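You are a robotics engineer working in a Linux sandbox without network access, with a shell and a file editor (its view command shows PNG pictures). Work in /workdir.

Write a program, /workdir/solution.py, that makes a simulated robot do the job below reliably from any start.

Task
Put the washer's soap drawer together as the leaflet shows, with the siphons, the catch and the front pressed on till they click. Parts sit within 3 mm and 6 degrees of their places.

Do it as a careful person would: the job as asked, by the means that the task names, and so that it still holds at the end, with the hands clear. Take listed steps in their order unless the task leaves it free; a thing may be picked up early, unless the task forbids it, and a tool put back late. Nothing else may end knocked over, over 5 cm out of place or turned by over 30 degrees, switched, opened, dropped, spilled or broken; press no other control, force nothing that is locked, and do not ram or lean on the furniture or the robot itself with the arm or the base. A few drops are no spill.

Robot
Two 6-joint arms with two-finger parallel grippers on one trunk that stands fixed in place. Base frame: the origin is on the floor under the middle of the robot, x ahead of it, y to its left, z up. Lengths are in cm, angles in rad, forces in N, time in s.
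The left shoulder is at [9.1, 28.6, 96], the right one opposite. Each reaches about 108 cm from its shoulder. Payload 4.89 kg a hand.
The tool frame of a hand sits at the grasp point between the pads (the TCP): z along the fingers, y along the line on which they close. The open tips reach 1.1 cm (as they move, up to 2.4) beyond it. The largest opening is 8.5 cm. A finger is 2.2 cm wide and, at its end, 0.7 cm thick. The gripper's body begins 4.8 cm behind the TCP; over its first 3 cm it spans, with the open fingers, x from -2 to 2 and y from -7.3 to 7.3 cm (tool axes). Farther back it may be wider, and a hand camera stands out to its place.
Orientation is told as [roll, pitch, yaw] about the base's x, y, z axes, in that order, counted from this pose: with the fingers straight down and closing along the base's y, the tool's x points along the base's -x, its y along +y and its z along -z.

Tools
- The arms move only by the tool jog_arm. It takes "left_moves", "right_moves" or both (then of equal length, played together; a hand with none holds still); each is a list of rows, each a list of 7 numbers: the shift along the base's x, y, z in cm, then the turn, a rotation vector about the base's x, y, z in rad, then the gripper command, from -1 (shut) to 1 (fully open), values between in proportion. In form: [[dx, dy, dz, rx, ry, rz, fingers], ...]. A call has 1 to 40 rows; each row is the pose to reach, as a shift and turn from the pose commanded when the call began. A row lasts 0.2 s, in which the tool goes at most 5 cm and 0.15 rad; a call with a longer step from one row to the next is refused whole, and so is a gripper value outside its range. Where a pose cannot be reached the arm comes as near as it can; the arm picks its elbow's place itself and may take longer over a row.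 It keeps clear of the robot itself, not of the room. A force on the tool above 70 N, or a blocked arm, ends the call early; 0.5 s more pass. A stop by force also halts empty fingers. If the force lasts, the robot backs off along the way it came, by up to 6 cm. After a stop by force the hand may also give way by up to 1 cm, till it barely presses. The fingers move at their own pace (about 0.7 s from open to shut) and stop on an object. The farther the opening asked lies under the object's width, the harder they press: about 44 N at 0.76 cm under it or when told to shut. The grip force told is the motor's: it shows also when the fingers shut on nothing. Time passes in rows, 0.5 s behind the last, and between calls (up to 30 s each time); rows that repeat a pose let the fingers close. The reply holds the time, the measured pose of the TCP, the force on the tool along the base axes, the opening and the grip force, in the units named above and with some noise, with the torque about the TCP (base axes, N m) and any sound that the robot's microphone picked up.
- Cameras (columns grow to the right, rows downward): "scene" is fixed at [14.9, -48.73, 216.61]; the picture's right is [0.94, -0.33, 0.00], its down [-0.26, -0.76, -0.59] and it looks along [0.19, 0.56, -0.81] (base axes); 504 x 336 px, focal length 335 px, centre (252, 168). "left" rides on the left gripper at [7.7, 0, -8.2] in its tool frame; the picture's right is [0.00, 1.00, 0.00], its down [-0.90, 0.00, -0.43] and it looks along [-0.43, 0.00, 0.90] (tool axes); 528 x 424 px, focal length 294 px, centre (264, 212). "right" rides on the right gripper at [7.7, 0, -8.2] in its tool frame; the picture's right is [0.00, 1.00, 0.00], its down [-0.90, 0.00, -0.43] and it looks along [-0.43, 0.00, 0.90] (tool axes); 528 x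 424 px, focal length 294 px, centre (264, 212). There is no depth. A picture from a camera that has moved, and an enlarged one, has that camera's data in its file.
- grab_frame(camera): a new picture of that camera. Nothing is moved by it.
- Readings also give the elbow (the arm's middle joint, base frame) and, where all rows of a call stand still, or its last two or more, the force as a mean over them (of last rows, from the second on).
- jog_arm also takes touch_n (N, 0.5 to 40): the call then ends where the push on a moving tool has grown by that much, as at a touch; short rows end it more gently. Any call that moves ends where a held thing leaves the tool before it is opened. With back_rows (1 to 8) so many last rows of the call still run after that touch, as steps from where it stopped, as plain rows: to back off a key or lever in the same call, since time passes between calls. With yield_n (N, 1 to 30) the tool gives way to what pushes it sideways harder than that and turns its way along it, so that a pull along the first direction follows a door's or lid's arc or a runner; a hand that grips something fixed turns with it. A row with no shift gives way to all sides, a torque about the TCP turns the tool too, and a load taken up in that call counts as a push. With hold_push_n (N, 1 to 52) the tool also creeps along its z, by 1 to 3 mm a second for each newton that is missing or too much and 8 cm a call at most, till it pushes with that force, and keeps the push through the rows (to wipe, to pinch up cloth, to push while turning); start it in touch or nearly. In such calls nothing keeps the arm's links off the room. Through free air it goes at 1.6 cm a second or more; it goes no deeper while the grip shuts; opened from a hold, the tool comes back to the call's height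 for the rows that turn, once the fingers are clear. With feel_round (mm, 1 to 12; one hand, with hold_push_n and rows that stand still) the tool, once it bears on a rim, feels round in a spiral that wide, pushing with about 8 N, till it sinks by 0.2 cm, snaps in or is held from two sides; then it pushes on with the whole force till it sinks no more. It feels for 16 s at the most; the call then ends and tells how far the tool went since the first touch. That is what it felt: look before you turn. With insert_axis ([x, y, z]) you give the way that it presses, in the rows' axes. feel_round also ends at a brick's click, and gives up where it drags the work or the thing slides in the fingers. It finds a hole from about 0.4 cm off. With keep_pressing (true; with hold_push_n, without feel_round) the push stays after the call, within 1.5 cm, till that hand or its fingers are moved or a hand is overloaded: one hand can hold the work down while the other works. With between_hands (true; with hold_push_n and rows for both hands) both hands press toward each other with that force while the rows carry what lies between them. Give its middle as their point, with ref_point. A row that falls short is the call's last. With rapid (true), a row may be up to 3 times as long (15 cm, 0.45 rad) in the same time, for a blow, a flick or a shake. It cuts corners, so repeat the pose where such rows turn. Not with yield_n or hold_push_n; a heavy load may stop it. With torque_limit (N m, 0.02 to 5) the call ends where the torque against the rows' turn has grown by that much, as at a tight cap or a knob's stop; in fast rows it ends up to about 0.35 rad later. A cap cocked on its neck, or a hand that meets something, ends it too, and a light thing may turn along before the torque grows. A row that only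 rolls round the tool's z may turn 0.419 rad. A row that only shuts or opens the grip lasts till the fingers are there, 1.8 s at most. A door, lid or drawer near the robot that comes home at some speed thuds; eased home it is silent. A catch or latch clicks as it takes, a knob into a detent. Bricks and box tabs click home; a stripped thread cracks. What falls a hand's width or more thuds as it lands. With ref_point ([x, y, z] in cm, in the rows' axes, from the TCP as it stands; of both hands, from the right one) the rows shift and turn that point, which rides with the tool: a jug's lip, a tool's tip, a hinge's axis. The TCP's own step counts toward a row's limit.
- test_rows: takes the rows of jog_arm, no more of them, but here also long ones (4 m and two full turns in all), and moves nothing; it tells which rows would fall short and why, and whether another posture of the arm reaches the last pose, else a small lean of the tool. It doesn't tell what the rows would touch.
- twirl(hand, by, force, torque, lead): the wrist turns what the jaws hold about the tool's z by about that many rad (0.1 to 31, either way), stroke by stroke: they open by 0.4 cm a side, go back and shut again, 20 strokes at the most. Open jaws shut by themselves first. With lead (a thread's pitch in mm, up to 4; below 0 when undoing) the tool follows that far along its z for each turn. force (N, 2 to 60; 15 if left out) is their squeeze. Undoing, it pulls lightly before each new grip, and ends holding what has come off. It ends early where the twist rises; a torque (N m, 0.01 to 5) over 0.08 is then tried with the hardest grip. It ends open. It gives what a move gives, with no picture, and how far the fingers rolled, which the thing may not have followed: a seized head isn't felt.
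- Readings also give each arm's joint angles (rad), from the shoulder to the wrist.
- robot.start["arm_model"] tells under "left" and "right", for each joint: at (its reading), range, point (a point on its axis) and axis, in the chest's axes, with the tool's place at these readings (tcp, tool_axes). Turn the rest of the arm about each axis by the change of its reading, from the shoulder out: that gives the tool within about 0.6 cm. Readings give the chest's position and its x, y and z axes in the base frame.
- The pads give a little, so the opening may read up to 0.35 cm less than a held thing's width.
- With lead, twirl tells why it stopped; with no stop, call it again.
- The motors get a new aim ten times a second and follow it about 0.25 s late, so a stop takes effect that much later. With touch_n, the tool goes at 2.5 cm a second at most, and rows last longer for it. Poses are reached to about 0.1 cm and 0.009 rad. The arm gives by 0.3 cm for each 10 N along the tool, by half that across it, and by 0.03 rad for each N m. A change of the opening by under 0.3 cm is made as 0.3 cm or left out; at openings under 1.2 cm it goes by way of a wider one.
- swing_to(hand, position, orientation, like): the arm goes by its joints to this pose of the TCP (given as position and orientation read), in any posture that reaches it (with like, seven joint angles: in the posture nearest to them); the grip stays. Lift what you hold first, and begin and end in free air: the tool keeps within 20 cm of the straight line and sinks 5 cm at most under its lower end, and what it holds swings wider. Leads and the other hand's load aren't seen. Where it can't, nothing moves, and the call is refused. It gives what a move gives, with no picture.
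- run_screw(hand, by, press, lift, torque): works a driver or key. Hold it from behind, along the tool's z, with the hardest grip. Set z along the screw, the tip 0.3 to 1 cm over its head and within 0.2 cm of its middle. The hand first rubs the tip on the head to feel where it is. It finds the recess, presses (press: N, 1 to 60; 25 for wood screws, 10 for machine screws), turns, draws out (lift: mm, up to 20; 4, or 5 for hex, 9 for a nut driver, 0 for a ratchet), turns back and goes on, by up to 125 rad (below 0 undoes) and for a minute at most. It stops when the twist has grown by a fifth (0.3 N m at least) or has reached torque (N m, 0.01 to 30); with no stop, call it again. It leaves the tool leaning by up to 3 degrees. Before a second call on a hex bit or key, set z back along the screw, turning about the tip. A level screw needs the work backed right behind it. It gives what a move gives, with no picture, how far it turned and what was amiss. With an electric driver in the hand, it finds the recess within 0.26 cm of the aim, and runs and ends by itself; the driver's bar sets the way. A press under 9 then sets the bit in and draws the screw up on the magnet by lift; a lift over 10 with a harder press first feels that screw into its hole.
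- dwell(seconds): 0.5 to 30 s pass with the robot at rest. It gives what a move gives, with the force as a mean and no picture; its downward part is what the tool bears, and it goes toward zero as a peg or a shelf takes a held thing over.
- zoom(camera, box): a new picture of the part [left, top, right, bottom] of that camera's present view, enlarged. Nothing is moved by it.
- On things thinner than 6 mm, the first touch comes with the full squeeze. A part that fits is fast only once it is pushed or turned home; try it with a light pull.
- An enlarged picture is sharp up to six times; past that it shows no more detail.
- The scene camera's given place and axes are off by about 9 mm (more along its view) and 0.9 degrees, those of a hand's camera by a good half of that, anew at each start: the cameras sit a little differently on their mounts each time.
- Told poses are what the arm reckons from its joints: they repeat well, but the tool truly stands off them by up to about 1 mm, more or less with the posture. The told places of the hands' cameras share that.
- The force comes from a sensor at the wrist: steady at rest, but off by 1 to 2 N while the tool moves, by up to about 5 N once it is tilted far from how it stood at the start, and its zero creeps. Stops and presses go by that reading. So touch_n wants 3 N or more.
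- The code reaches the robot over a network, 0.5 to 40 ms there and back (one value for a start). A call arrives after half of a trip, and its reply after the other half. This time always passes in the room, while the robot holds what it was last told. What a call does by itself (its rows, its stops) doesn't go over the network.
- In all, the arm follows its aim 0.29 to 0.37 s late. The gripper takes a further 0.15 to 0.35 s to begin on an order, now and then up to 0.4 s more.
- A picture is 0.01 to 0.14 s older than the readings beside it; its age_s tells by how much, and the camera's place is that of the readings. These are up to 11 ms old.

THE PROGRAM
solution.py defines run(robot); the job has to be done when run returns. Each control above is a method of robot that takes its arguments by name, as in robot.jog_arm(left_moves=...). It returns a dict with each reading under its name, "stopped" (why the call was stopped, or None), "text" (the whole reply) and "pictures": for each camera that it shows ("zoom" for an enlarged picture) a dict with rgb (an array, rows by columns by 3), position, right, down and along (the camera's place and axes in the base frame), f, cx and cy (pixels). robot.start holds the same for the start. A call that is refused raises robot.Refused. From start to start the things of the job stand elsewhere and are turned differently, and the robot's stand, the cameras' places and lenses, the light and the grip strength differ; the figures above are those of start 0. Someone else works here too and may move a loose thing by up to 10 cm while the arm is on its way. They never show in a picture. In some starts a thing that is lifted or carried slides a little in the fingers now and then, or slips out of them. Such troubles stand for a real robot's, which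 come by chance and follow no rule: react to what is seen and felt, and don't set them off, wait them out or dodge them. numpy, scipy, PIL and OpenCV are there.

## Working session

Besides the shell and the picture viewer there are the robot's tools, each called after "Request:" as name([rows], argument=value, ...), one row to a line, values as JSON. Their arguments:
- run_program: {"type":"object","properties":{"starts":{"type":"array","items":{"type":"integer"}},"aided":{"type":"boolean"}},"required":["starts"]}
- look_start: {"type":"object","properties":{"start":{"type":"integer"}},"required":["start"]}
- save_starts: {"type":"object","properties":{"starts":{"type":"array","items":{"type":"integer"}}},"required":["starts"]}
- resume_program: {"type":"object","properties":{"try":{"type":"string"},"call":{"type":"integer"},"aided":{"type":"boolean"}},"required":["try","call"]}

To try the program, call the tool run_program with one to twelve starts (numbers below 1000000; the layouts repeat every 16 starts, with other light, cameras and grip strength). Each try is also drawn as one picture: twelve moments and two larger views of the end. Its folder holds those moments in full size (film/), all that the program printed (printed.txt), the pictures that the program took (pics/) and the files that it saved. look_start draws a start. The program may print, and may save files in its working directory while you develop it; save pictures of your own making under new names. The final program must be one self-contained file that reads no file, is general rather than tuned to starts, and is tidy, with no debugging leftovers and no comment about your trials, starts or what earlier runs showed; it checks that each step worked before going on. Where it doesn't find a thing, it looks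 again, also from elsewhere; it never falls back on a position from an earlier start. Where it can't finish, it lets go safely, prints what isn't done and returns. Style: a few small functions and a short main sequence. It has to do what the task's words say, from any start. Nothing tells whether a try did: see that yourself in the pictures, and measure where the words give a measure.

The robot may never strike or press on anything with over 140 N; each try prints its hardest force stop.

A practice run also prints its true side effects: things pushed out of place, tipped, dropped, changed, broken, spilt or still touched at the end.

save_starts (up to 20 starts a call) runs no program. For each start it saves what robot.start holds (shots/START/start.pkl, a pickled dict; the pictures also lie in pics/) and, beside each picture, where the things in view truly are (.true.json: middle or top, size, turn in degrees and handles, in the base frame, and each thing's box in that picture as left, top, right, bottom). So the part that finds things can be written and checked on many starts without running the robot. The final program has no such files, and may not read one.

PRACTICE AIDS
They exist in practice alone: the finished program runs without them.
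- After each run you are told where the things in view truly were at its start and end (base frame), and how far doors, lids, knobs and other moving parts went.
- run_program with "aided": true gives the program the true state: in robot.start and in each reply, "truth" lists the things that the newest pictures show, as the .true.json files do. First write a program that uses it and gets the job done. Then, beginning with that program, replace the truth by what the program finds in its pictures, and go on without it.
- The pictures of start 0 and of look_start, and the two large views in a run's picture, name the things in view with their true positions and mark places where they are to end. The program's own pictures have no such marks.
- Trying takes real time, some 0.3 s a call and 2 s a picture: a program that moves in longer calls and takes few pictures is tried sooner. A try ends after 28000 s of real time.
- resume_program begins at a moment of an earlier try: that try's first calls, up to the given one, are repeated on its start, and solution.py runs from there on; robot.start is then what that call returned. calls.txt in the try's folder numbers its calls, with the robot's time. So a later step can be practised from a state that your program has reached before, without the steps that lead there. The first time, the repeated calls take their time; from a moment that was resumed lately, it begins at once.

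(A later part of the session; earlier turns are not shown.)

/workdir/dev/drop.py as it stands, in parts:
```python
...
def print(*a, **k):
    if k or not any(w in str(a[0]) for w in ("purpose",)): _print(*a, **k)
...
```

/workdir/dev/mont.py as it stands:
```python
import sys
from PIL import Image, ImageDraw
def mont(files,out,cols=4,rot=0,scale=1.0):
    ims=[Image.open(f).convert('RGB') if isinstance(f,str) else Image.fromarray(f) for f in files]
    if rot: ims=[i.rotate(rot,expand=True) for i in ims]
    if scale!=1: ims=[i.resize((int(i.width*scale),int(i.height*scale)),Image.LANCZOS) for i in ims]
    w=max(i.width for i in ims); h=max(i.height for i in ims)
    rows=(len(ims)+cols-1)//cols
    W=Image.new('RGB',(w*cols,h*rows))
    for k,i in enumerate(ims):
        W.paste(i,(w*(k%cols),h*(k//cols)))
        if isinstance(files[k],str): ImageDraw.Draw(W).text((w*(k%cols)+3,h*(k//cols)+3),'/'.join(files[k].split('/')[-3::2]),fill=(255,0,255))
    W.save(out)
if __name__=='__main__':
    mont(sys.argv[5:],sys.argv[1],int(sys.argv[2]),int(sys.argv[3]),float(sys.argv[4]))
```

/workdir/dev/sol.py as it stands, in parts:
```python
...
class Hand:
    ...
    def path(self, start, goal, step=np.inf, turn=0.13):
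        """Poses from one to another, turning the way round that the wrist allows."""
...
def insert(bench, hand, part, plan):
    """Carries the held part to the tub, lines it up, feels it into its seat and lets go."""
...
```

Request:
run_program(starts=[247,251,253,255,241,242,243,250])

```text
start 247: the program ran to its end; ended at 628 s after 413 calls; force stops 0; side effects: none; picture: runs/026_start247/film.png
truly, at the start (base frame, cm): dispenser drawer tub middle [85.8, -4.1, 76.5], turned -94.0 degrees; orange gate middle [88.4, 35.0, 77.3], turned -75.0 degrees; teal baffle middle [91.0, 25.3, 77.3], turned -75.0 degrees; softener grille middle [79.4, -36.3, 75.7], turned -80.0 degrees; blue siphon middle [77.3, 32.0, 77.1], turned -75.0 degrees; green siphon middle [79.9, 22.4, 77.1], turned -75.0 degrees; release catch middle [81.1, -46.5, 75.2], turned -80.0 degrees; drawer front middle [90.0, -39.5, 77.8], turned -170.0 degrees; siphon tray middle [83.9, 28.6, 74.9], turned -75.0 degrees; drawer front tray middle [85.1, -40.4, 74.7], turned -80.0 degrees
truly, at the end (base frame, cm): dispenser drawer tub middle [78.2, -1.9, 76.5], turned -95.0 degrees; orange gate middle [73.7, 1.9, 77.3], turned -95.0 degrees; teal baffle middle [82.8, -3.9, 77.3], turned -95.0 degrees; softener grille middle [77.5, -10.1, 78.9], turned -95.0 degrees; blue siphon middle [78.4, 1.0, 77.1], turned -97.0 degrees; green siphon middle [83.5, 5.1, 77.1], turned -83.0 degrees; release catch middle [78.9, 6.9, 78.6], turned -95.0 degrees; drawer front middle [77.1, -15.1, 77.4], turned -95.0 degrees
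The drawer is put together.

start 251: the program ran to its end; ended at 639 s after 412 calls; force stops 0; side effects: none; picture: runs/026_start251/film.png
truly, at the start (base frame, cm): dispenser drawer tub middle [77.6, -9.1, 76.5], turned -104.0 degrees; orange gate middle [80.3, 28.8, 77.3], turned -98.0 degrees; teal baffle middle [78.9, 18.9, 77.3], turned -98.0 degrees; softener grille middle [69.1, -41.6, 75.7], turned -87.0 degrees; blue siphon middle [68.9, 30.4, 77.1], turned -98.0 degrees; green siphon middle [67.5, 20.5, 77.1], turned -98.0 degrees; release catch middle [69.7, -51.9, 75.2], turned -87.0 degrees; drawer front middle [79.3, -46.0, 77.8], turned -177.0 degrees; drawer front tray middle [74.3, -46.3, 74.7], turned -87.0 degrees; siphon tray middle [73.6, 24.7, 74.9], turned -98.0 degrees
truly, at the end (base frame, cm): dispenser drawer tub middle [74.7, -6.8, 76.5], turned -104.0 degrees; orange gate middle [70.9, -2.3, 77.3], turned -104.0 degrees; teal baffle middle [78.9, -9.5, 77.3], turned -104.0 degrees; softener grille middle [72.6, -14.9, 78.9], turned -104.0 degrees; blue siphon middle [75.4, -4.0, 77.1], turned -129.0 degrees; green siphon middle [81.2, -0.9, 77.1], turned -102.0 degrees; release catch middle [76.9, 1.7, 78.6], turned -105.0 degrees; drawer front middle [71.4, -19.7, 77.4], turned -105.0 degrees; drawer front tray middle [74.3, -46.3, 74.7], turned -87.0 degrees
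The drawer is put together.

start 253: the program ran to its end; ended at 703 s after 448 calls; force stops 0; side effects: none; picture: runs/026_start253/film.png
truly, at the start (base frame, cm): dispenser drawer tub middle [73.5, 4.0, 76.5], turned -109.0 degrees; orange gate middle [77.4, 43.7, 77.3], turned -107.0 degrees; teal baffle middle [74.4, 34.1, 77.3], turned -107.0 degrees; softener grille middle [65.1, -22.6, 75.7], turned -94.0 degrees; blue siphon middle [66.4, 47.1, 77.1], turned -107.0 degrees; green siphon middle [63.5, 37.5, 77.1], turned -107.0 degrees; release catch middle [64.4, -32.9, 75.2], turned -94.0 degrees; drawer front middle [74.7, -28.3, 77.8], turned 176.0 degrees; drawer front tray middle [69.8, -27.9, 74.7], turned -94.0 degrees; siphon tray middle [70.2, 40.7, 74.9], turned -107.0 degrees
truly, at the end (base frame, cm): dispenser drawer tub middle [72.7, 4.2, 76.5], turned -109.0 degrees; orange gate middle [69.2, 9.0, 77.3], turned -109.0 degrees; teal baffle middle [76.7, 1.1, 77.3], turned -109.0 degrees; softener grille middle [70.0, -3.6, 78.9], turned -109.0 degrees; blue siphon middle [73.6, 7.0, 77.1], turned -144.0 degrees; green siphon middle [79.6, 9.6, 77.1], turned -137.0 degrees; release catch middle [75.6, 12.6, 78.6], turned -109.0 degrees; drawer front middle [68.4, -8.3, 77.4], turned -109.0 degrees; siphon tray middle [70.2, 40.7, 74.9], turned -107.0 degrees
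grille: the grille is not where it was
The drawer is put together.

start 255: the program ran to its end; ended at 638 s after 408 calls; force stops 0; side effects: none; picture: runs/026_start255/film.png
truly, at the start (base frame, cm): dispenser drawer tub middle [84.5, -3.5, 76.5], turned -105.0 degrees; orange gate middle [83.9, 39.5, 77.3], turned -72.0 degrees; teal baffle middle [87.0, 30.0, 77.3], turned -72.0 degrees; softener grille middle [73.5, -32.0, 75.7], turned -66.0 degrees; blue siphon middle [72.9, 35.9, 77.1], turned -72.0 degrees; green siphon middle [76.1, 26.4, 77.1], turned -72.0 degrees; release catch middle [77.7, -41.4, 75.2], turned -66.0 degrees; drawer front middle [84.6, -32.5, 77.8], turned -156.0 degrees; siphon tray middle [79.7, 32.9, 74.9], turned -72.0 degrees; drawer front tray middle [80.1, -34.5, 74.7], turned -66.0 degrees
truly, at the end (base frame, cm): dispenser drawer tub middle [77.6, -1.4, 76.5], turned -105.0 degrees; orange gate middle [73.9, 3.2, 77.3], turned -105.0 degrees; teal baffle middle [81.9, -4.1, 77.3], turned -105.0 degrees; softener grille middle [75.5, -9.4, 78.9], turned -105.0 degrees; blue siphon middle [78.4, 1.4, 77.1], turned -97.0 degrees; green siphon middle [84.2, 4.5, 77.1], turned -88.0 degrees; release catch middle [79.9, 7.2, 78.6], turned -105.0 degrees; drawer front middle [74.2, -14.1, 77.4], turned -105.0 degrees
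The drawer is put together.

start 241: the program ran to its end; ended at 602 s after 392 calls; force stops 0; side effects: none; picture: runs/026_start241/film.png
truly, at the start (base frame, cm): dispenser drawer tub middle [80.1, -8.5, 76.5], turned -83.0 degrees; orange gate middle [80.3, 28.0, 77.3], turned -117.0 degrees; teal baffle middle [75.7, 19.1, 77.3], turned -117.0 degrees; softener grille middle [68.7, -36.1, 75.7], turned -88.0 degrees; blue siphon middle [70.0, 33.2, 77.1], turned -117.0 degrees; green siphon middle [65.5, 24.3, 77.1], turned -117.0 degrees; release catch middle [69.1, -46.3, 75.2], turned -88.0 degrees; drawer front middle [78.8, -40.7, 77.8], turned -178.0 degrees; siphon tray middle [72.6, 26.2, 74.9], turned -117.0 degrees; drawer front tray middle [73.9, -40.9, 74.7], turned -88.0 degrees
truly, at the end (base frame, cm): dispenser drawer tub middle [75.1, -6.4, 76.5], turned -83.0 degrees; orange gate middle [69.9, -3.6, 77.3], turned -83.0 degrees; teal baffle middle [80.1, -7.4, 77.3], turned -83.0 degrees; softener grille middle [76.2, -14.7, 78.9], turned -83.0 degrees; blue siphon middle [74.8, -3.6, 77.1], turned -145.0 degrees; green siphon middle [79.0, 1.5, 77.1], turned -123.0 degrees; drawer front middle [76.8, -19.6, 77.4], turned -83.0 degrees; drawer front tray middle [73.9, -40.9, 74.7], turned -88.0 degrees
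The drawer is put together.

start 242: the program ran to its end; ended at 605 s after 381 calls; force stops 0; side effects: none; picture: runs/026_start242/film.png
truly, at the start (base frame, cm): dispenser drawer tub middle [78.4, 4.2, 76.5], turned -86.0 degrees; orange gate middle [77.9, 38.5, 77.3], turned -97.0 degrees; teal baffle middle [76.7, 28.6, 77.3], turned -97.0 degrees; softener grille middle [67.7, -27.7, 75.7], turned -67.0 degrees; blue siphon middle [66.4, 39.8, 77.1], turned -97.0 degrees; green siphon middle [65.3, 29.9, 77.1], turned -97.0 degrees; release catch middle [71.7, -37.2, 75.2], turned -67.0 degrees; drawer front middle [78.8, -28.5, 77.8], turned -157.0 degrees; drawer front tray middle [74.2, -30.4, 74.7], turned -67.0 degrees; siphon tray middle [71.3, 34.2, 74.9], turned -97.0 degrees
truly, at the end (base frame, cm): dispenser drawer tub middle [77.7, 2.2, 76.5], turned -87.0 degrees; orange gate middle [72.7, 5.3, 77.3], turned -87.0 degrees; teal baffle middle [82.5, 0.9, 77.3], turned -87.0 degrees; softener grille middle [78.2, -6.1, 78.9], turned -86.0 degrees; blue siphon middle [77.5, 5.1, 77.1], turned -128.0 degrees; green siphon middle [82.0, 9.9, 77.1], turned -123.0 degrees; release catch middle [77.1, 11.0, 78.6], turned -87.0 degrees; drawer front middle [78.4, -11.0, 77.4], turned -87.0 degrees; siphon tray middle [71.3, 34.2, 74.9], turned -97.0 degrees
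The drawer is put together.

start 243: the program ran to its end; ended at 579 s after 394 calls; force stops 0; side effects: none; picture: runs/026_start243/film.png
truly, at the start (base frame, cm): dispenser drawer tub middle [76.4, 0.1, 76.5], turned -71.0 degrees; orange gate middle [74.0, 41.6, 77.3], turned -65.0 degrees; teal baffle middle [78.1, 32.5, 77.3], turned -65.0 degrees; softener grille middle [70.2, -23.9, 75.7], turned -89.0 degrees; blue siphon middle [63.5, 36.8, 77.1], turned -65.0 degrees; green siphon middle [67.7, 27.7, 77.1], turned -65.0 degrees; release catch middle [70.4, -34.2, 75.2], turned -89.0 degrees; drawer front middle [80.3, -28.7, 77.8], turned -179.0 degrees; siphon tray middle [70.6, 34.6, 74.9], turned -65.0 degrees; drawer front tray middle [75.3, -28.8, 74.7], turned -89.0 degrees
truly, at the end (base frame, cm): dispenser drawer tub middle [76.6, 0.4, 76.5], turned -71.0 degrees; orange gate middle [71.0, 2.1, 77.3], turned -71.0 degrees; teal baffle middle [81.7, 0.4, 77.3], turned -71.0 degrees; softener grille middle [79.3, -7.5, 78.9], turned -71.0 degrees; blue siphon middle [75.7, 3.1, 77.1], turned -92.0 degrees; green siphon middle [78.8, 8.9, 77.1], turned -82.0 degrees; drawer front middle [80.8, -12.2, 77.4], turned -71.0 degrees; siphon tray middle [70.6, 34.6, 74.9], turned -65.0 degrees
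The drawer is put together.

start 250: the program ran to its end; ended at 571 s after 374 calls; force stops 0; side effects: none; picture: runs/026_start250/film.png
truly, at the start (base frame, cm): dispenser drawer tub middle [74.0, 1.6, 76.5], turned -103.0 degrees; orange gate middle [73.0, 40.3, 77.3], turned -116.0 degrees; teal baffle middle [68.6, 31.3, 77.3], turned -116.0 degrees; softener grille middle [64.7, -23.3, 75.7], turned -99.0 degrees; blue siphon middle [62.7, 45.4, 77.1], turned -116.0 degrees; green siphon middle [58.2, 36.4, 77.1], turned -116.0 degrees; release catch middle [63.0, -33.4, 75.2], turned -99.0 degrees; drawer front middle [73.7, -29.8, 77.8], turned 171.0 degrees; siphon tray middle [65.4, 38.5, 74.9], turned -116.0 degrees; drawer front tray middle [68.8, -29.0, 74.7], turned -99.0 degrees
truly, at the end (base frame, cm): dispenser drawer tub middle [74.0, 1.5, 76.5], turned -103.0 degrees; orange gate middle [70.1, 5.8, 77.3], turned -103.0 degrees; teal baffle middle [78.4, -1.2, 77.3], turned -103.0 degrees; softener grille middle [72.2, -6.7, 78.9], turned -103.0 degrees; blue siphon middle [74.7, 4.3, 77.1], turned -157.0 degrees; green siphon middle [80.4, 7.6, 77.1], turned -141.0 degrees; release catch middle [76.1, 10.0, 78.6], turned -103.0 degrees; drawer front middle [71.0, -11.4, 77.4], turned -103.0 degrees; siphon tray middle [65.4, 38.5, 74.9], turned -116.0 degrees; drawer front tray middle [68.8, -29.0, 74.7], turned -99.0 degrees
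The drawer is put together.
```

```bash
cd /workdir; python3 dev/sum.py runs/026_start* | cut -c1-230; grep -h maxrss runs/026*/log.txt
```

```text
== runs/026_start241
tub 3134/1900/87 | gre 289/0/96 | blu 245/0/99 | tea 157/-173/67 | ora 176/-89/69 | gri 518/34/99 | cat 369/141/98 | fro 1166/788/93 | tra 964/962/69 | tra 788/784/69 | 
89 green : TUB p0,0,97>0,0,97 c0.00 T90 T94 T97 p0,0,-8>0,0,-15 c0.00 t82 t79 t54 | L89(+0.04,-0.05,-0) T93 L91(+0.00,-0.01,-0) T91 i 20 30*snap T91 ck44[0.00,-0.02,0.00]
160 blue s: p0,0,1>0,0,-27 c0.00 t82 t77 t47 | L94(+0.01,+0.01,-0) T86 L91(+0.03,-0.04,-0) T94 i 20*snap T89 ck58[-0.00,-0.02,0.01]
195 teal b: p0,0,-117>0,0,-83 c0.00 t66 t93 t99 | L90(+0.08,-0.11,-2) T00 L90(-0.03,-0.01,+1) T00 i 8 T00 ck64[-0.22,-0.04,-0.00]
232 orange: p0,0,-117>0,0,-83 c0.00 t00 t99 t99 | L88(+0.09,-0.10,-2) T97 L92(+0.01,-0.01,-0) T95 i 8 T93 ck70[-0.13,0.01,-0.05]
279 grille: p0,0,-88>0,0,-83 c0.00 t86 t97 t92 | L00(-0.00,-0.15,-0) T98 L91(+0.06,-0.14,+0) T99 i 8 T94 ck85[-0.01,0.05,-0.00]
319 catch: p0,0,-88>0,0,-83 c0.00 t97 t89 t88 | L55(-0.06,-0.03,-2) T97 L78(-0.00,+0.02,+2) T99 i 20*snap T98 ck98[0.06,0.01,-0.06]
352 front: p1,0,-88>0,0,7 c0.00 t95 t95 t94 | L88(+0.01,-0.07,-0) T96 L85(+0.00,+0.03,+0) T99 i 20*snap T00 ck99[0.03,-0.00,-0.05]
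== runs/026_start242
tub 3455/2418/90 | gre 299/0/97 | blu 243/0/98 | tea 116/-14/62 | ora 157/-102/67 | gri 526/0/00 | cat 382/186/00 | fro 1176/827/96 | tra 962/962/69 | tra 860/842/69 | 
90 green : TUB p0,0,-86>0,0,-86 c0.00 T85 T87 T90 p0,0,4>0,0,-19 c0.00 t82 t81 t55 | L96(+0.01,-0.41,+1) T93 L98(+0.11,-0.13,-1) T91 i 20 30*snap T94 ck53[-0.01,-0.00,0.00]
148 blue s: p0,0,12>0,0,-19 c0.00 t88 t00 t58 | L95(+0.15,-0.09,-1) T94 L00(+0.03,-0.03,-0) T91 i 20 30*snap T99 ck79[-0.02,-0.01,0.03]
191 teal b: p0,0,-96>0,0,-87 c0.00 t88 t97 t92 | L92(-0.13,+0.34,-1) T00 L92(-0.03,+0.03,+0) T99 i 8 T99 ck96[-0.05,0.01,-0.04]
225 orange: p0,0,-96>0,0,-86 c0.00 t86 t85 t92 | L90(-0.12,-0.12,-1) T99 L89(+0.00,+0.00,-0) T96 i 8 T97 ck96[-0.05,0.00,-0.05]
260 grille: p0,0,-67>0,0,-87 c0.00 t97 t99 t99 | L00(+0.04,-0.09,+1) T97 L00(+0.00,-0.02,-0) T00 i 8 T94 ck71[-0.00,0.04,-0.00]
299 catch: p0,0,-67>0,0,-87 c0.00 t99 t99 t99 | L00(+0.04,-0.03,-0) T97 L00(-0.03,+0.05,-0) T96 i 20 30*snap T93 ck00[0.06,-0.01,-0.06]
338 front: p0,0,-67>0,0,3 c0.00 t98 t97 t93 | L87(+0.03,-0.02,+0) T95 L95(-0.02,-0.03,-0) T00 i i 20*snap T93 ck99[0.01,-0.01,-0.06]
== runs/026_start243
tub 2175/835/76 | gre 278/0/93 | blu 231/0/96 | tea 154/-57/67 | ora 242/-219/76 | gri 528/-130/00 | cat 378/123/99 | fro 1166/856/93 | tra 657/653/63 | tra 660/658/66 | 
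88 green : p0,0,1>0,0,-14 c0.00 t74 t90 t61 | L90(-0.00,-0.04,-0) T88 L85(-0.00,-0.00,+0) T73 i 20 30*snap T80 ck45[0.02,-0.01,-0.00]
128 blue s: p0,0,14>0,0,-14 c0.00 t00 t99 t78 | L86(-0.08,-0.21,+0) T91 L97(+0.02,-0.04,-0) T94 i 20*snap T81 ck79[-0.00,-0.02,0.01]
166 teal b: p0,0,-66>0,0,-71 c0.00 t96 t99 t93 | L90(-0.09,+0.09,-1) T98 L91(-0.03,+0.03,+0) T99 i 8 T99 ck92[-0.04,0.03,-0.04]
211 orange: p0,0,-66>0,0,-70 c0.00 t00 t99 t88 | L91(-0.01,+0.54,-1) T95 L91(-0.02,+0.04,-0) T91 i 8 T90 ck88[-0.04,0.05,-0.03]
255 grille: p0,0,-89>1,0,-71 c0.00 t98 t99 t93 | L00(-0.09,+0.20,+0) T96 L00(+0.01,-0.03,-0) T00 i 8 T93 T94 ck57[-0.03,0.02,-0.05]
298 catch: p0,0,91>0,0,109 c0.00 t98 t98 t95 | L98(+0.04,+0.09,-6) T00 L99(+0.01,-0.01,-0) T98 i 20 30*snap T99 ck93[0.01,0.01,-0.01]
346 front: p1,0,-89>0,0,19 c0.00 t00 t00 t95 | L88(-0.04,-0.02,-0) T92 L95(+0.01,-0.02,+0) T00 i 20*snap T99 ck98[0.02,-0.03,-0.03]
== runs/026_start247
tub 3222/2077/89 | gre 254/0/90 | blu 244/0/98 | tea 107/-182/62 | ora 302/-209/83 | gri 514/-54/99 | cat 375/140/98 | fro 1185/966/95 | tra 1031/1023/71 | tra 472/462/61 | 
88 green : TUB p0,0,86>0,0,86 c0.00 T91 T97 T94 p0,0,-7>0,0,-15 c0.00 t77 t71 t55 | L89(+0.02,-0.10,-0) T91 L96(+0.04,-0.06,-1) T94 i 20 30*snap T95 ck53[-0.01,-0.02,0.01]
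161 blue s: p0,0,6>0,0,-15 c0.00 t67 t69 t43 | L91(+0.05,-0.06,-0) T95 L97(+0.04,-0.06,-1) T97 i 20*snap T99 ck68[-0.02,-0.02,0.01]
196 teal b: p0,0,-75>0,0,-94 c0.00 t81 t95 t60 | L90(-0.00,-0.07,-2) T00 L89(-0.02,-0.03,+1) T98 i 8 T00 ck72[-0.12,0.05,-0.02]
235 orange: p0,0,-75>0,0,-94 c0.00 t00 t99 t70 | L90(+0.02,-0.13,-1) T98 L91(-0.01,+0.01,+0) T98 i 8 T98 ck74[-0.14,0.05,-0.04]
270 grille: p0,0,100>0,0,86 c0.00 t00 t00 t99 | L00(+0.11,-0.11,+0) T82 L98(+0.01,-0.01,+0) T80 i 8 T96 ck00[-0.03,0.00,0.00]
313 catch: p0,0,100>0,0,86 c0.00 t96 t96 t97 | L93(+0.16,+0.03,-1) T00 L94(-0.01,+0.03,-1) T00 i 20 30*snap T00 ck96[-0.01,-0.01,-0.01]
358 front: p0,0,-80>0,0,-5 c0.00 t95 t93 t89 | L87(-0.03,-0.04,+0) T95 L87(+0.01,+0.00,+0) T00 i i 20*snap T84 ck99[0.20,-0.01,-0.07]
== runs/026_start250
tub 3153/1990/90 | gre 306/0/98 | blu 246/0/99 | tea 160/-103/67 | ora 273/-125/80 | gri 520/-137/99 | cat 361/122/96 | fro 1072/692/91 | tra 864/862/67 | tra 429/427/60 | 
89 green : p0,0,12>0,0,-13 c0.00 t91 t94 t56 | L95(-0.01,-0.02,-0) T90 L94(+0.05,-0.06,-1) T95 i 20 30*snap T95 ck70[0.00,-0.03,0.01]
134 blue s: p0,0,16>0,0,-24 c0.00 t70 t99 t62 | L92(+0.06,-0.05,-0) T92 L94(+0.02,-0.03,-0) T95 i 20 30*snap T98 ck86[-0.01,-0.02,0.02]
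180 teal b: p0,0,64>0,0,77 c0.00 t00 t99 t00 | L90(+0.11,-0.12,-1) T88 L91(+0.00,-0.00,-0) T96 i 8 T94 ck00[0.06,0.04,-0.03]
220 orange: p0,0,64>0,0,77 c0.00 t00 t99 t00 | L91(+0.11,-0.14,-1) T98 L90(-0.01,+0.01,+0) T99 i 8 T99 ck98[0.05,-0.03,-0.03]
262 grille: p0,0,81>0,0,77 c0.00 t98 t99 t98 | L00(-0.21,-0.05,+2) T81 L98(+0.03,-0.03,-1) T73 i 8 T91 ck97[0.08,-0.00,-0.00]
304 catch: p0,0,81>0,1,77 c0.00 t95 t96 t97 | L00(-0.14,-0.04,-0) T00 L99(-0.03,+0.08,-2) T98 i 20*snap T92 ck99[-0.00,-0.01,-0.03]
338 front: p0,0,-99>0,0,-13 c0.00 t98 t99 t95 | L86(-0.02,+0.35,+2) T93 L79(+0.10,+0.46,+2) T00 i 20*snap T00 ck98[0.02,-0.01,-0.04]
== runs/026_start251
tub 2789/1797/86 | gre 295/0/97 | blu 243/0/98 | tea 116/-96/62 | ora 239/-231/76 | gri 528/20/00 | cat 374/133/98 | fro 994/790/86 | tra 926/924/68 | tra 531/527/63 | 
88 green : TUB p0,0,76>0,0,76 c0.00 T85 T92 T98 p0,0,-11>0,0,-25 c0.00 t80 t79 t57 | L88(-0.04,+0.01,-0) T89 L84(+0.07,-0.09,-1) T92 i 20 30 40*snap T94 ck57[-0.02,-0.04,0.02]
159 blue s: p0,0,5>0,0,-25 c0.00 t68 t81 t45 | L92(-0.05,+0.03,+0) T94 L97(+0.09,-0.12,-1) T96 i 20 30*snap T98 ck86[-0.01,-0.04,0.04]
200 teal b: p0,0,-98>0,0,-104 c0.00 t75 t86 t90 | L88(-0.13,-0.07,-1) T00 L90(-0.01,+0.01,+0) T99 i 8 T99 ck96[-0.07,-0.06,-0.04]
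245 orange: p0,0,-98>0,0,-104 c0.00 t99 t97 t89 | L89(-0.10,-0.09,-1) T96 L92(-0.03,+0.05,+0) T89 i 8 T94 ck89[-0.05,0.02,-0.04]
289 grille: p0,0,93>0,0,76 c0.00 t00 t00 t98 | L00(+0.02,+0.04,-0) T84 L99(+0.00,+0.01,+0) T85 i 8 T96 ck00[0.03,-0.00,-0.00]
334 catch: p0,0,93>0,0,75 c0.00 t96 t97 t95 | L00(-0.01,+0.23,-1) T99 L00(-0.02,+0.05,-1) T99 i 20 30*snap T99 ck99[-0.01,-0.01,-0.01]
375 front: p0,0,-87>0,0,-14 c0.00 t96 t97 t94 | L87(+0.12,+0.04,+0) T96 L81(+0.00,-0.00,+0) T00 i 20*snap T99 ck99[-0.01,-0.00,-0.06]
== runs/026_start253
tub 2518/1027/82 | gre 254/0/90 | blu 243/0/98 | tea 112/-121/62 | ora 267/-178/79 | gri 510/30/98 | cat 380/141/99 | fro 1198/897/94 | tra 954/954/69 | tra 722/718/67 | 
88 green : p0,0,11>0,0,-19 c0.00 t73 t61 t52 | L92(+0.06,-0.06,-1) T84 L92(+0.04,-0.06,-0) T81 i 20 30*snap T77 ck64[0.01,-0.02,0.03]
129 blue s: p0,0,16>0,0,-19 c0.00 t64 t76 t43 | L97(+0.03,-0.03,-1) T82 L91(+0.04,-0.07,-0) T91 i 20 30*snap T90 ck59[0.02,-0.01,0.01]
169 teal b: TUB p0,0,-110>0,0,-110 c0.00 T91 T86 T87 p0,0,73>0,0,71 c0.00 t80 t99 t92 | L87(+0.12,-0.08,-1) T86 L87(-0.02,+0.03,+0) T79 i 8 T93 ck98[0.06,-0.01,-0.02]
233 orange: p0,0,73>0,0,71 c0.00 t00 t99 t00 | L90(+0.13,-0.06,-0) T99 L92(-0.03,+0.04,+0) T90 i 8 T91 ck00[0.02,-0.02,-0.01]
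272 grille: p0,0,86>0,0,71 c0.00 t99 !!279 track the grille is not where it was ex97@70,-25,76 up-0.0,-0.0,1.0
311 grille: p0,0,88>0,0,71 c0.00 t99 t00 t00 | L98(-0.02,-0.08,+0) T88 L99(+0.01,-0.01,-0) T84 i 8 T95 ck00[0.05,-0.00,-0.00]
351 catch: p0,0,86>0,0,71 c0.00 t92 t93 t96 | L00(+0.09,-0.08,+0) T00 L00(-0.05,+0.10,-2) T99 i 20 30*snap T99 ck99[-0.00,-0.01,0.01]
396 front: p1,0,-94>0,0,-19 c0.00 t96 t89 t84 | L84(+0.09,+0.00,-0) T96 L86(+0.00,+0.02,-0) T00 i 20*snap T00 ck99[0.01,-0.00,-0.05]
== runs/026_start255
tub 1896/1097/73 | gre 277/0/94 | blu 245/0/98 | tea 33/-218/54 | ora 278/-186/80 | gri 548/0/00 | cat 378/177/99 | fro 594/214/73 | tra 1007/1007/70 | tra 986/980/72 | 
90 green : TUB p0,0,75>0,0,75 c0.00 T80 T67 T93 p0,0,1>0,0,-15 c0.00 t73 t78 t54 | L98(+0.03,-0.07,-1) T90 L95(+0.05,-0.07,-1) T82 i 20 30 40*snap T94 ck63[0.01,-0.03,0.03]
168 blue s: p0,0,11>0,0,-15 c0.00 t62 t81 t49 | L00(-0.02,-0.08,-1) T85 L00(+0.08,-0.09,-1) T92 i 20*snap T97 ck86[0.00,-0.03,0.04]
204 teal b: p0,0,-73>0,0,-105 c0.00 t93 t98 t65 | L90(-0.04,+0.50,-1) T99 L91(-0.00,+0.00,-0) T99 i 8 T98 ck96[-0.04,0.01,-0.05]
244 orange: p0,0,-72>0,0,-105 c0.00 t00 t00 t98 | L89(+0.01,-0.09,-1) T98 L91(-0.02,+0.03,+0) T90 i 8 T93 ck00[-0.06,-0.04,-0.05]
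285 grille: p0,0,114>0,0,75 c0.00 t00 t00 t00 | L93(+0.06,+0.31,-1) T79 L00(-0.01,+0.05,+1) T69 i 8 T63 ck00[0.04,-0.00,-0.00]
327 catch: p0,0,114>0,0,75 c0.00 t93 t95 t94 | L93(+0.13,-0.07,+1) T84 L95(-0.06,+0.11,-2) T95 i 20 30*snap T79 ck95[-0.00,0.00,-0.03]
366 front: p0,0,-66>0,0,-15 c0.00 t93 t86 t87 | L84(-0.02,-0.07,-0) T93 L78(-0.00,+0.06,+0) T00 i 20*snap T99 ck98[0.02,-0.01,-0.04]
[392   602] maxrss 387.396 cpu 71.113514843
[381   605] maxrss 387.536 cpu 70.481402498
[394   579] maxrss 384.188 cpu 56.313503939
[413   628] maxrss 387.7 cpu 64.880945927
[374   571] maxrss 385.448 cpu 57.630162891
[412   639] maxrss 387.72 cpu 65.346436097
[448   703] maxrss 314.836 cpu 87.799030412
[408   638] maxrss 387.668 cpu 64.76654556
```

View /workdir/runs/026_start243/film.png

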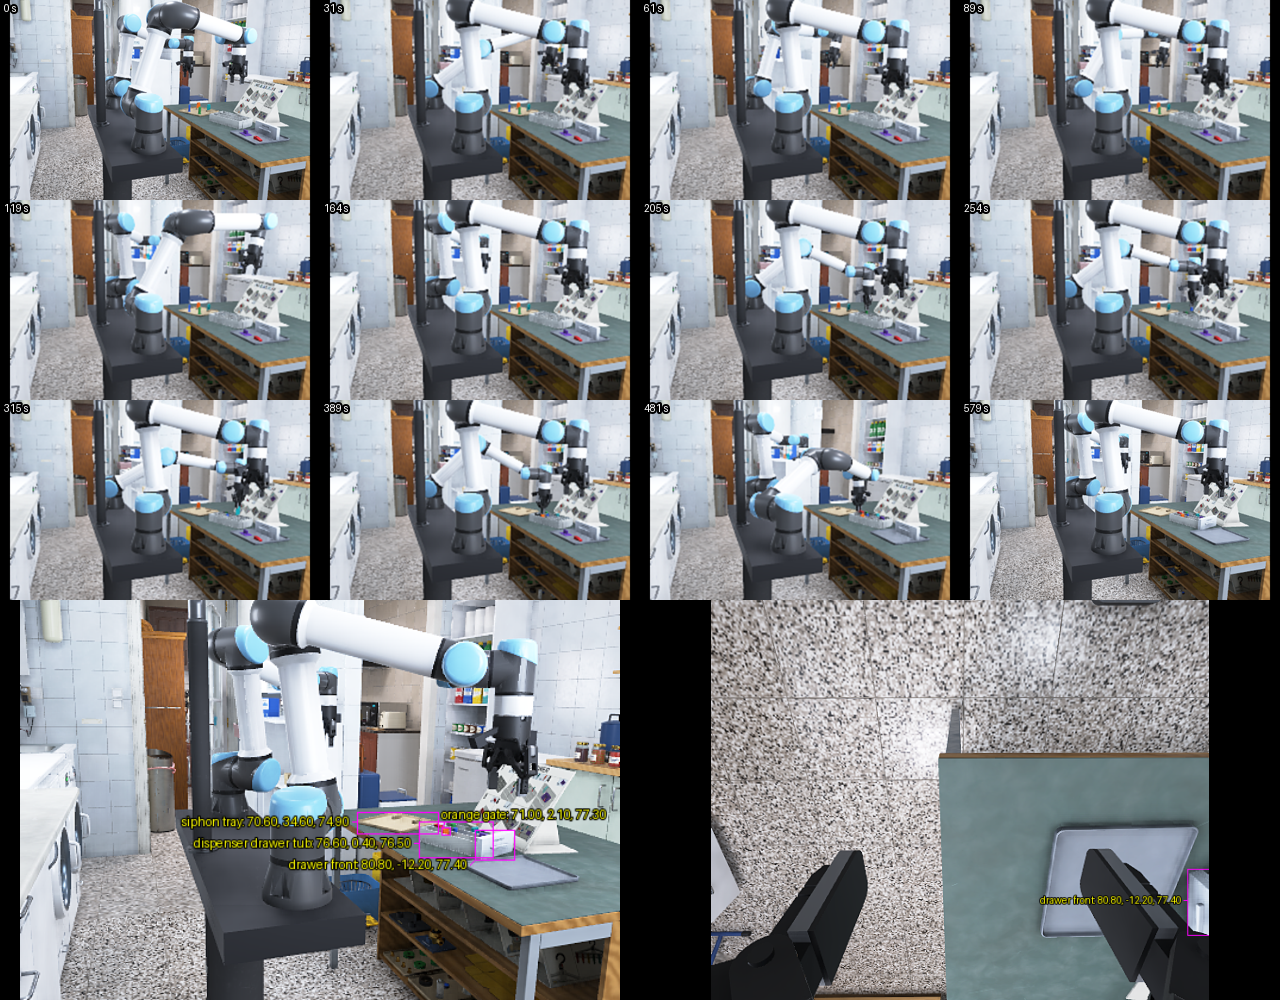

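```bash
cd /workdir; python3 - <<'E'
import re,glob,collections,numpy as np
R=collections.defaultdict(list)
for d in sorted(glob.glob('runs/02[2-6]_start*')):
    for l in open(d+'/log.txt'):
        if '] advance' in l: break
        m=re.search(r'examine (.*?) (True|False) .* last (\S+)',l)
        if m: R[m[1],m[2]].append((float(m[3]),d[5:8]+'/'+d[14:],int(l[1:4])))
for k,v in R.items():
    v.sort(); print(k,len(v),'median',v[len(v)//2][0],v[:4])
E
python3 - <<'E'
import sys,glob; sys.path.insert(0,'/workdir/dev')
from mont import mont
f=sorted(glob.glob('/workdir/runs/026_start255/ov/*baffle_ex*'))[:3]+sorted(glob.glob('/workdir/runs/026_start255/ov/*front_ex*'))[:3]
mont(f,'/tmp/m.png',3)
E
```

```text
('tub', 'True') 46 median 0.87 [(0.72, '025/228', 14), (0.72, '025/239', 14), (0.73, '026/255', 15), (0.74, '024/220', 14)]
('green siphon', 'True') 46 median 0.94 [(0.84, '023/106', 23), (0.85, '025/237', 23), (0.86, '023/109', 23), (0.86, '024/219', 23)]
('blue siphon', 'True') 46 median 0.98 [(0.93, '022/103', 31), (0.93, '024/220', 31), (0.94, '023/106', 31), (0.95, '024/219', 31)]
('teal baffle', 'True') 46 median 0.63 [(0.54, '026/255', 40), (0.55, '023/111', 39), (0.55, '024/219', 39), (0.55, '025/239', 39)]
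('orange gate', 'True') 46 median 0.76 [(0.59, '024/217', 47), (0.67, '026/242', 48), (0.69, '024/222', 47), (0.69, '026/241', 48)]
('grille', 'True') 46 median 0.99 [(0.81, '023/105', 58), (0.85, '024/222', 58), (0.87, '024/219', 58), (0.93, '023/106', 58)]
('catch', 'True') 46 median 0.98 [(0.94, '023/106', 66), (0.95, '023/110', 66), (0.95, '025/230', 66), (0.96, '025/228', 66)]
('front', 'True') 46 median 0.92 [(0.73, '026/255', 76), (0.77, '025/229', 75), (0.79, '023/106', 74), (0.8, '022/102', 74)]
('tray', 'True') 92 median 0.67 [(0.55, '025/240', 90), (0.56, '024/209', 88), (0.56, '024/224', 89), (0.57, '023/112', 91)]
```

View /tmp/m.png

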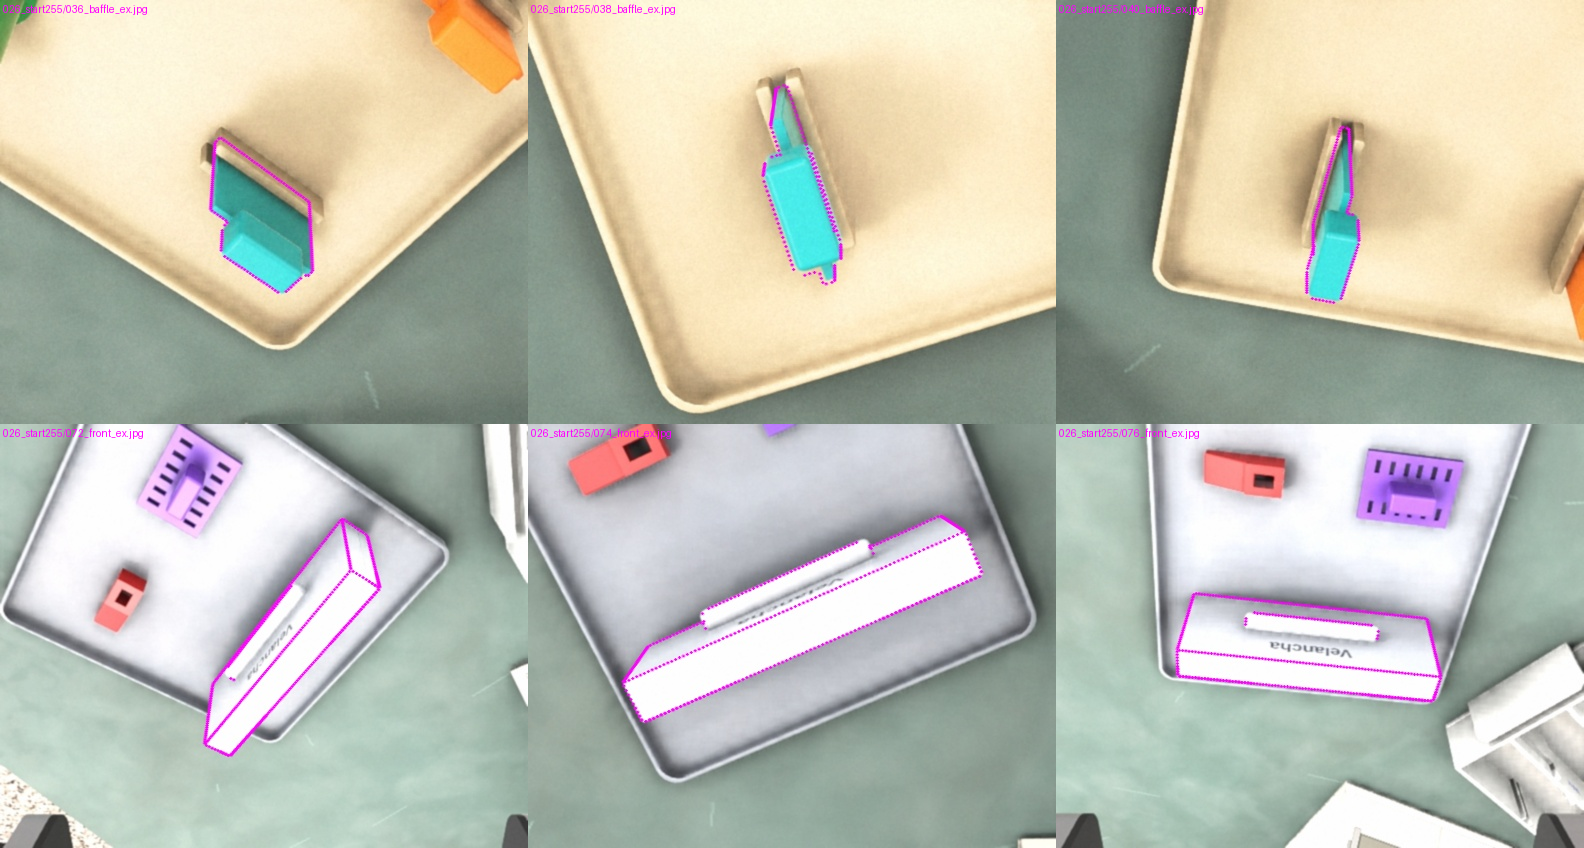

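Request:
run_program(starts=[256,259,261,271], aided=true)

```text
start 256: the program ran to its end; ended at 1170 s after 523 calls; force stops 0; side effects: none; picture: runs/027_start256/film.png
truly, at the start (base frame, cm): dispenser drawer tub middle [91.1, 6.5, 76.5], turned -107.0 degrees; orange gate middle [95.2, 49.8, 77.3], turned -91.0 degrees; teal baffle middle [95.1, 39.8, 77.3], turned -91.0 degrees; softener grille middle [85.3, -18.3, 75.7], turned -91.0 degrees; blue siphon middle [83.7, 49.9, 77.1], turned -91.0 degrees; green siphon middle [83.6, 39.9, 77.1], turned -91.0 degrees; release catch middle [85.1, -28.6, 75.2], turned -91.0 degrees; drawer front middle [95.1, -23.5, 77.8], turned 179.0 degrees; siphon tray middle [89.2, 44.9, 74.9], turned -91.0 degrees
truly, at the end (base frame, cm): dispenser drawer tub middle [76.4, 3.0, 76.5], turned -90.0 degrees; orange gate middle [95.2, 49.8, 77.3], turned -91.0 degrees; teal baffle middle [76.4, -3.6, 76.2], turned 3.0 degrees; softener grille middle [85.3, -18.3, 75.7], turned -91.0 degrees; blue siphon middle [76.4, 5.9, 77.1], turned -124.0 degrees; green siphon middle [81.1, 10.4, 77.1], turned -114.0 degrees; release catch middle [85.1, -28.6, 75.2], turned -91.0 degrees; drawer front middle [95.1, -23.5, 77.8], turned 179.0 degrees
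teal baffle: the teal baffle slipped out of the fingers
teal baffle: the teal baffle cannot be gripped as it lies
teal baffle: the teal baffle cannot be gripped as it lies
teal baffle: the teal baffle cannot be gripped as it lies
teal baffle: the teal baffle cannot be gripped as it lies
teal baffle: the teal baffle cannot be gripped as it lies
teal baffle: the teal baffle cannot be gripped as it lies
teal baffle: the teal baffle cannot be gripped as it lies
teal baffle: the teal baffle cannot be gripped as it lies
teal baffle: the teal baffle cannot be gripped as it lies
Stopped: the teal baffle could not be fitted
Not fitted: teal baffle, orange gate, grille, catch, front

start 259: the program ran to its end; ended at 853 s after 477 calls; force stops 0; side effects: none; picture: runs/027_start259/film.png
truly, at the start (base frame, cm): dispenser drawer tub middle [76.4, 0.1, 76.5], turned -71.0 degrees; orange gate middle [74.0, 41.6, 77.3], turned -65.0 degrees; teal baffle middle [78.1, 32.5, 77.3], turned -65.0 degrees; softener grille middle [70.2, -23.9, 75.7], turned -89.0 degrees; blue siphon middle [63.5, 36.8, 77.1], turned -65.0 degrees; green siphon middle [67.7, 27.7, 77.1], turned -65.0 degrees; release catch middle [70.4, -34.2, 75.2], turned -89.0 degrees; drawer front middle [80.3, -28.7, 77.8], turned -179.0 degrees; siphon tray middle [70.6, 34.6, 74.9], turned -65.0 degrees; drawer front tray middle [75.3, -28.8, 74.7], turned -89.0 degrees
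truly, at the end (base frame, cm): dispenser drawer tub middle [76.4, 0.3, 76.5], turned -71.0 degrees; orange gate middle [70.7, 2.0, 77.3], turned -71.0 degrees; teal baffle middle [81.5, 0.4, 77.3], turned -71.0 degrees; softener grille middle [79.1, -7.5, 78.9], turned -71.0 degrees; blue siphon middle [75.4, 3.1, 77.1], turned -90.0 degrees; green siphon middle [78.5, 8.9, 77.1], turned -80.0 degrees; release catch middle [73.5, 8.6, 78.6], turned -70.0 degrees; drawer front middle [80.8, -12.2, 77.4], turned -70.0 degrees; siphon tray middle [70.6, 34.6, 74.9], turned -65.0 degrees
catch: the catch is not where it was
The drawer is put together.

start 261: the program ran to its end; ended at 30 s after 17 calls; force stops 0; side effects: none; picture: runs/027_start261/film.png
truly, at the start (base frame, cm): dispenser drawer tub middle [89.9, 3.5, 76.5], turned -71.0 degrees; orange gate middle [87.8, 39.1, 77.3], turned -97.0 degrees; teal baffle middle [86.6, 29.2, 77.3], turned -97.0 degrees; softener grille middle [80.2, -23.2, 75.7], turned -93.0 degrees; blue siphon middle [76.4, 40.5, 77.1], turned -97.0 degrees; green siphon middle [75.2, 30.5, 77.1], turned -97.0 degrees; release catch middle [79.7, -33.4, 75.2], turned -93.0 degrees; drawer front middle [89.9, -28.7, 77.8], turned 177.0 degrees; siphon tray middle [81.3, 34.8, 74.9], turned -97.0 degrees; drawer front tray middle [84.9, -28.4, 74.7], turned -93.0 degrees
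truly, at the end (base frame, cm): dispenser drawer tub middle [89.9, 3.5, 76.5], turned -71.0 degrees; orange gate middle [87.8, 39.1, 77.3], turned -97.0 degrees; teal baffle middle [86.6, 29.2, 77.3], turned -97.0 degrees; softener grille middle [80.2, -23.2, 75.7], turned -93.0 degrees; blue siphon middle [76.4, 40.5, 77.1], turned -97.0 degrees; green siphon middle [75.2, 30.5, 77.1], turned -97.0 degrees; release catch middle [79.7, -33.4, 75.2], turned -93.0 degrees; drawer front middle [89.9, -28.7, 77.8], turned 177.0 degrees
Stopped: the right camera could not be gauged
Not fitted: green siphon, blue siphon, teal baffle, orange gate, grille, catch, front

start 271: the program ran to its end; ended at 789 s after 450 calls; force stops 0; side effects: none; picture: runs/027_start271/film.png
truly, at the start (base frame, cm): dispenser drawer tub middle [84.5, -3.5, 76.5], turned -105.0 degrees; orange gate middle [83.9, 39.5, 77.3], turned -72.0 degrees; teal baffle middle [87.0, 30.0, 77.3], turned -72.0 degrees; softener grille middle [73.5, -32.0, 75.7], turned -66.0 degrees; blue siphon middle [72.9, 35.9, 77.1], turned -72.0 degrees; green siphon middle [76.1, 26.4, 77.1], turned -72.0 degrees; release catch middle [77.7, -41.4, 75.2], turned -66.0 degrees; drawer front middle [84.6, -32.5, 77.8], turned -156.0 degrees; siphon tray middle [79.7, 32.9, 74.9], turned -72.0 degrees; drawer front tray middle [80.1, -34.5, 74.7], turned -66.0 degrees
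truly, at the end (base frame, cm): dispenser drawer tub middle [77.6, -1.4, 76.5], turned -105.0 degrees; orange gate middle [73.9, 3.1, 77.3], turned -105.0 degrees; teal baffle middle [81.9, -4.1, 77.3], turned -105.0 degrees; softener grille middle [75.5, -9.4, 78.9], turned -104.0 degrees; blue siphon middle [78.3, 1.4, 77.1], turned -97.0 degrees; green siphon middle [84.1, 4.5, 77.1], turned -87.0 degrees; release catch middle [79.8, 7.1, 78.6], turned -104.0 degrees; drawer front middle [74.2, -14.2, 77.4], turned -105.0 degrees
The drawer is put together.
```

```bash
cd /workdir; python3 dev/sum.py runs/027_start256 | cut -c1-260 | head -9; grep -h -B8 -A3 "slipped" runs/027_start256/log.txt | cut -c1-200 | head -14; grep -h "maxrss" runs/027*/log.txt; head -30 /tmp/ps.txt | tail -6; sort -n -r /tmp/ps.txt | head -2; ls runs/027_start261/pics; python3 - <<'E'
import sys,glob; sys.path.insert(0,'/workdir/dev')
from mont import mont
f=sorted(glob.glob('/workdir/runs/027_start261/pics/0*right.png'))[1:4]+sorted(glob.glob('/workdir/runs/027_start256/ov/*baffle_ex*'))[3:6]
mont(f,'/tmp/m.png',3)
E
```

```text
== runs/027_start256
tub 322/195/54 | gre 164/0/74 | blu-FAIL -118/-118/00 | blu 108/0/70 | tea 65/-183/57 | ora 265/-87/78 | gri-FAIL -357/-360/22 | gri 510/-150/98 | cat 257/174/81 | fro 946/649/86 | tra 822/822/66 | tra 161/161/54 | 
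139 green : TUB p0,0,-107>0,0,-90 c0.00 T54 T60 T62 p0,0,14>0,0,-11 c0.00 t67 t58 t49 | L83(+0.06,-0.03,-0) T91 L89(+0.04,-0.05,-0) T93 i 20 30*snap T94 ck43[-0.01,-0.02,0.01]
210 blue s: TUB p0,0,-90>0,0,-90 c0.00 T92 T93 T88 p0,0,10>0,0,-22 c0.00 t52 t43 t38 | L67(-0.01,+0.02,+0) T94 L64(+0.10,-0.13,-1) T95 i 20 30*snap T95 ck42[-0.01,-0.02,0.01]
281 teal b: p0,0,-91>0,0,-90 c0.00 t39 t63 t53 | !!299 insert the teal baffle slipped out of the fingers ex84@76,-4,76 up0.7,-0.7,-0.1 tt98
326 teal b: NOPLAN NOPLAN !!326 advance the teal baffle cannot be gripped as it lies ex83@76,-4,76 up0.7,-0.7,-0.2 tt98
351 teal b: NOPLAN NOPLAN !!351 advance the teal baffle cannot be gripped as it lies ex84@76,-4,76 up0.7,-0.7,-0.1 tt98
375 teal b: NOPLAN NOPLAN !!375 advance the teal baffle cannot be gripped as it lies ex85@76,-4,76 up0.7,-0.7,-0.1 tt98
399 teal b: NOPLAN NOPLAN !!399 advance the teal baffle cannot be gripped as it lies ex83@76,-4,76 up0.7,-0.7,-0.1 tt98
[293   571]     jog l 2 [94.88 39.88 81.24] [0.001, 0.005, -1.55] F [0.5, 0.3, 0.7] w 5.4   
[294   572]     jog l 2 [94.9  39.93 81.24] [0.001, 0.005, -1.55] F [0.2, 0.5, 0.8] w 5.4   
[295   573]     jog l 2 [94.99 39.86 81.25] [0.001, 0.005, -1.55] F [0.2, 1.0, 0.4] w 5.4   
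[296   574]     jog l 2 [94.94 39.89 81.31] [0.001, 0.005, -1.55] F [0.9, 0.8, 0.2] w 5.4   
[297   576]     jog l 2 [94.94 39.87 81.3 ] [0.001, 0.005, -1.55] F [0.9, 0.8, 0.4] w 2.81   
[297   576] insert teal baffle MB 224 253
[298   578]     jog l 7 [94.97 39.87 89.6 ] [0.001, 0.005, -1.55] F [0.2, 0.2, 0.2] w 2.81   
[299   582]     jog l 19 [81.09 -1.53 89.61] [-0.002, 0.0, -1.558] F [0.5, 0.4, 0.2] w 0.0  stopped in row 19 (left hand): the held thing left the tool; 
[299   582] TROUBLE in insert the teal baffle slipped out of the fingers
[299   582] empty_hands MB 224 253
[299   582] find tub MB 224 253
[300   587]     jog l 17 [ 73.67   3.7  108.28] [-0.004, 0.201, -0.002] F [0.3, 0.7, 0.8] w 0.0   
[523  1170] maxrss 268 cpu 211.357767966
[477   853] maxrss 450 cpu 106.2696239
[ 17    30] maxrss 109 cpu 3.376375401
[450   789] maxrss 390 cpu 96.646762793
  RSS CMD
13772 /process_api --firecracker-init --addr 0.0.0.0:2024 --max-ws-buffer-size 32768 --blo
 3920 ps -eo rss,cmd --sort=-rss
 3432 bash /dev/fd/3
Mem:            3984         368        3586          13         277        3615
000_left.json
000_left.png
000_right.json
000_right.png
000_scene.json
000_scene.png
004_left.json
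004_left.png
008_right.json
008_right.png
010_right.json
010_right.png
013_right.json
013_right.png
015_right.json
015_right.png
018_right.json
018_right.png
020_right.json
020_right.png
```

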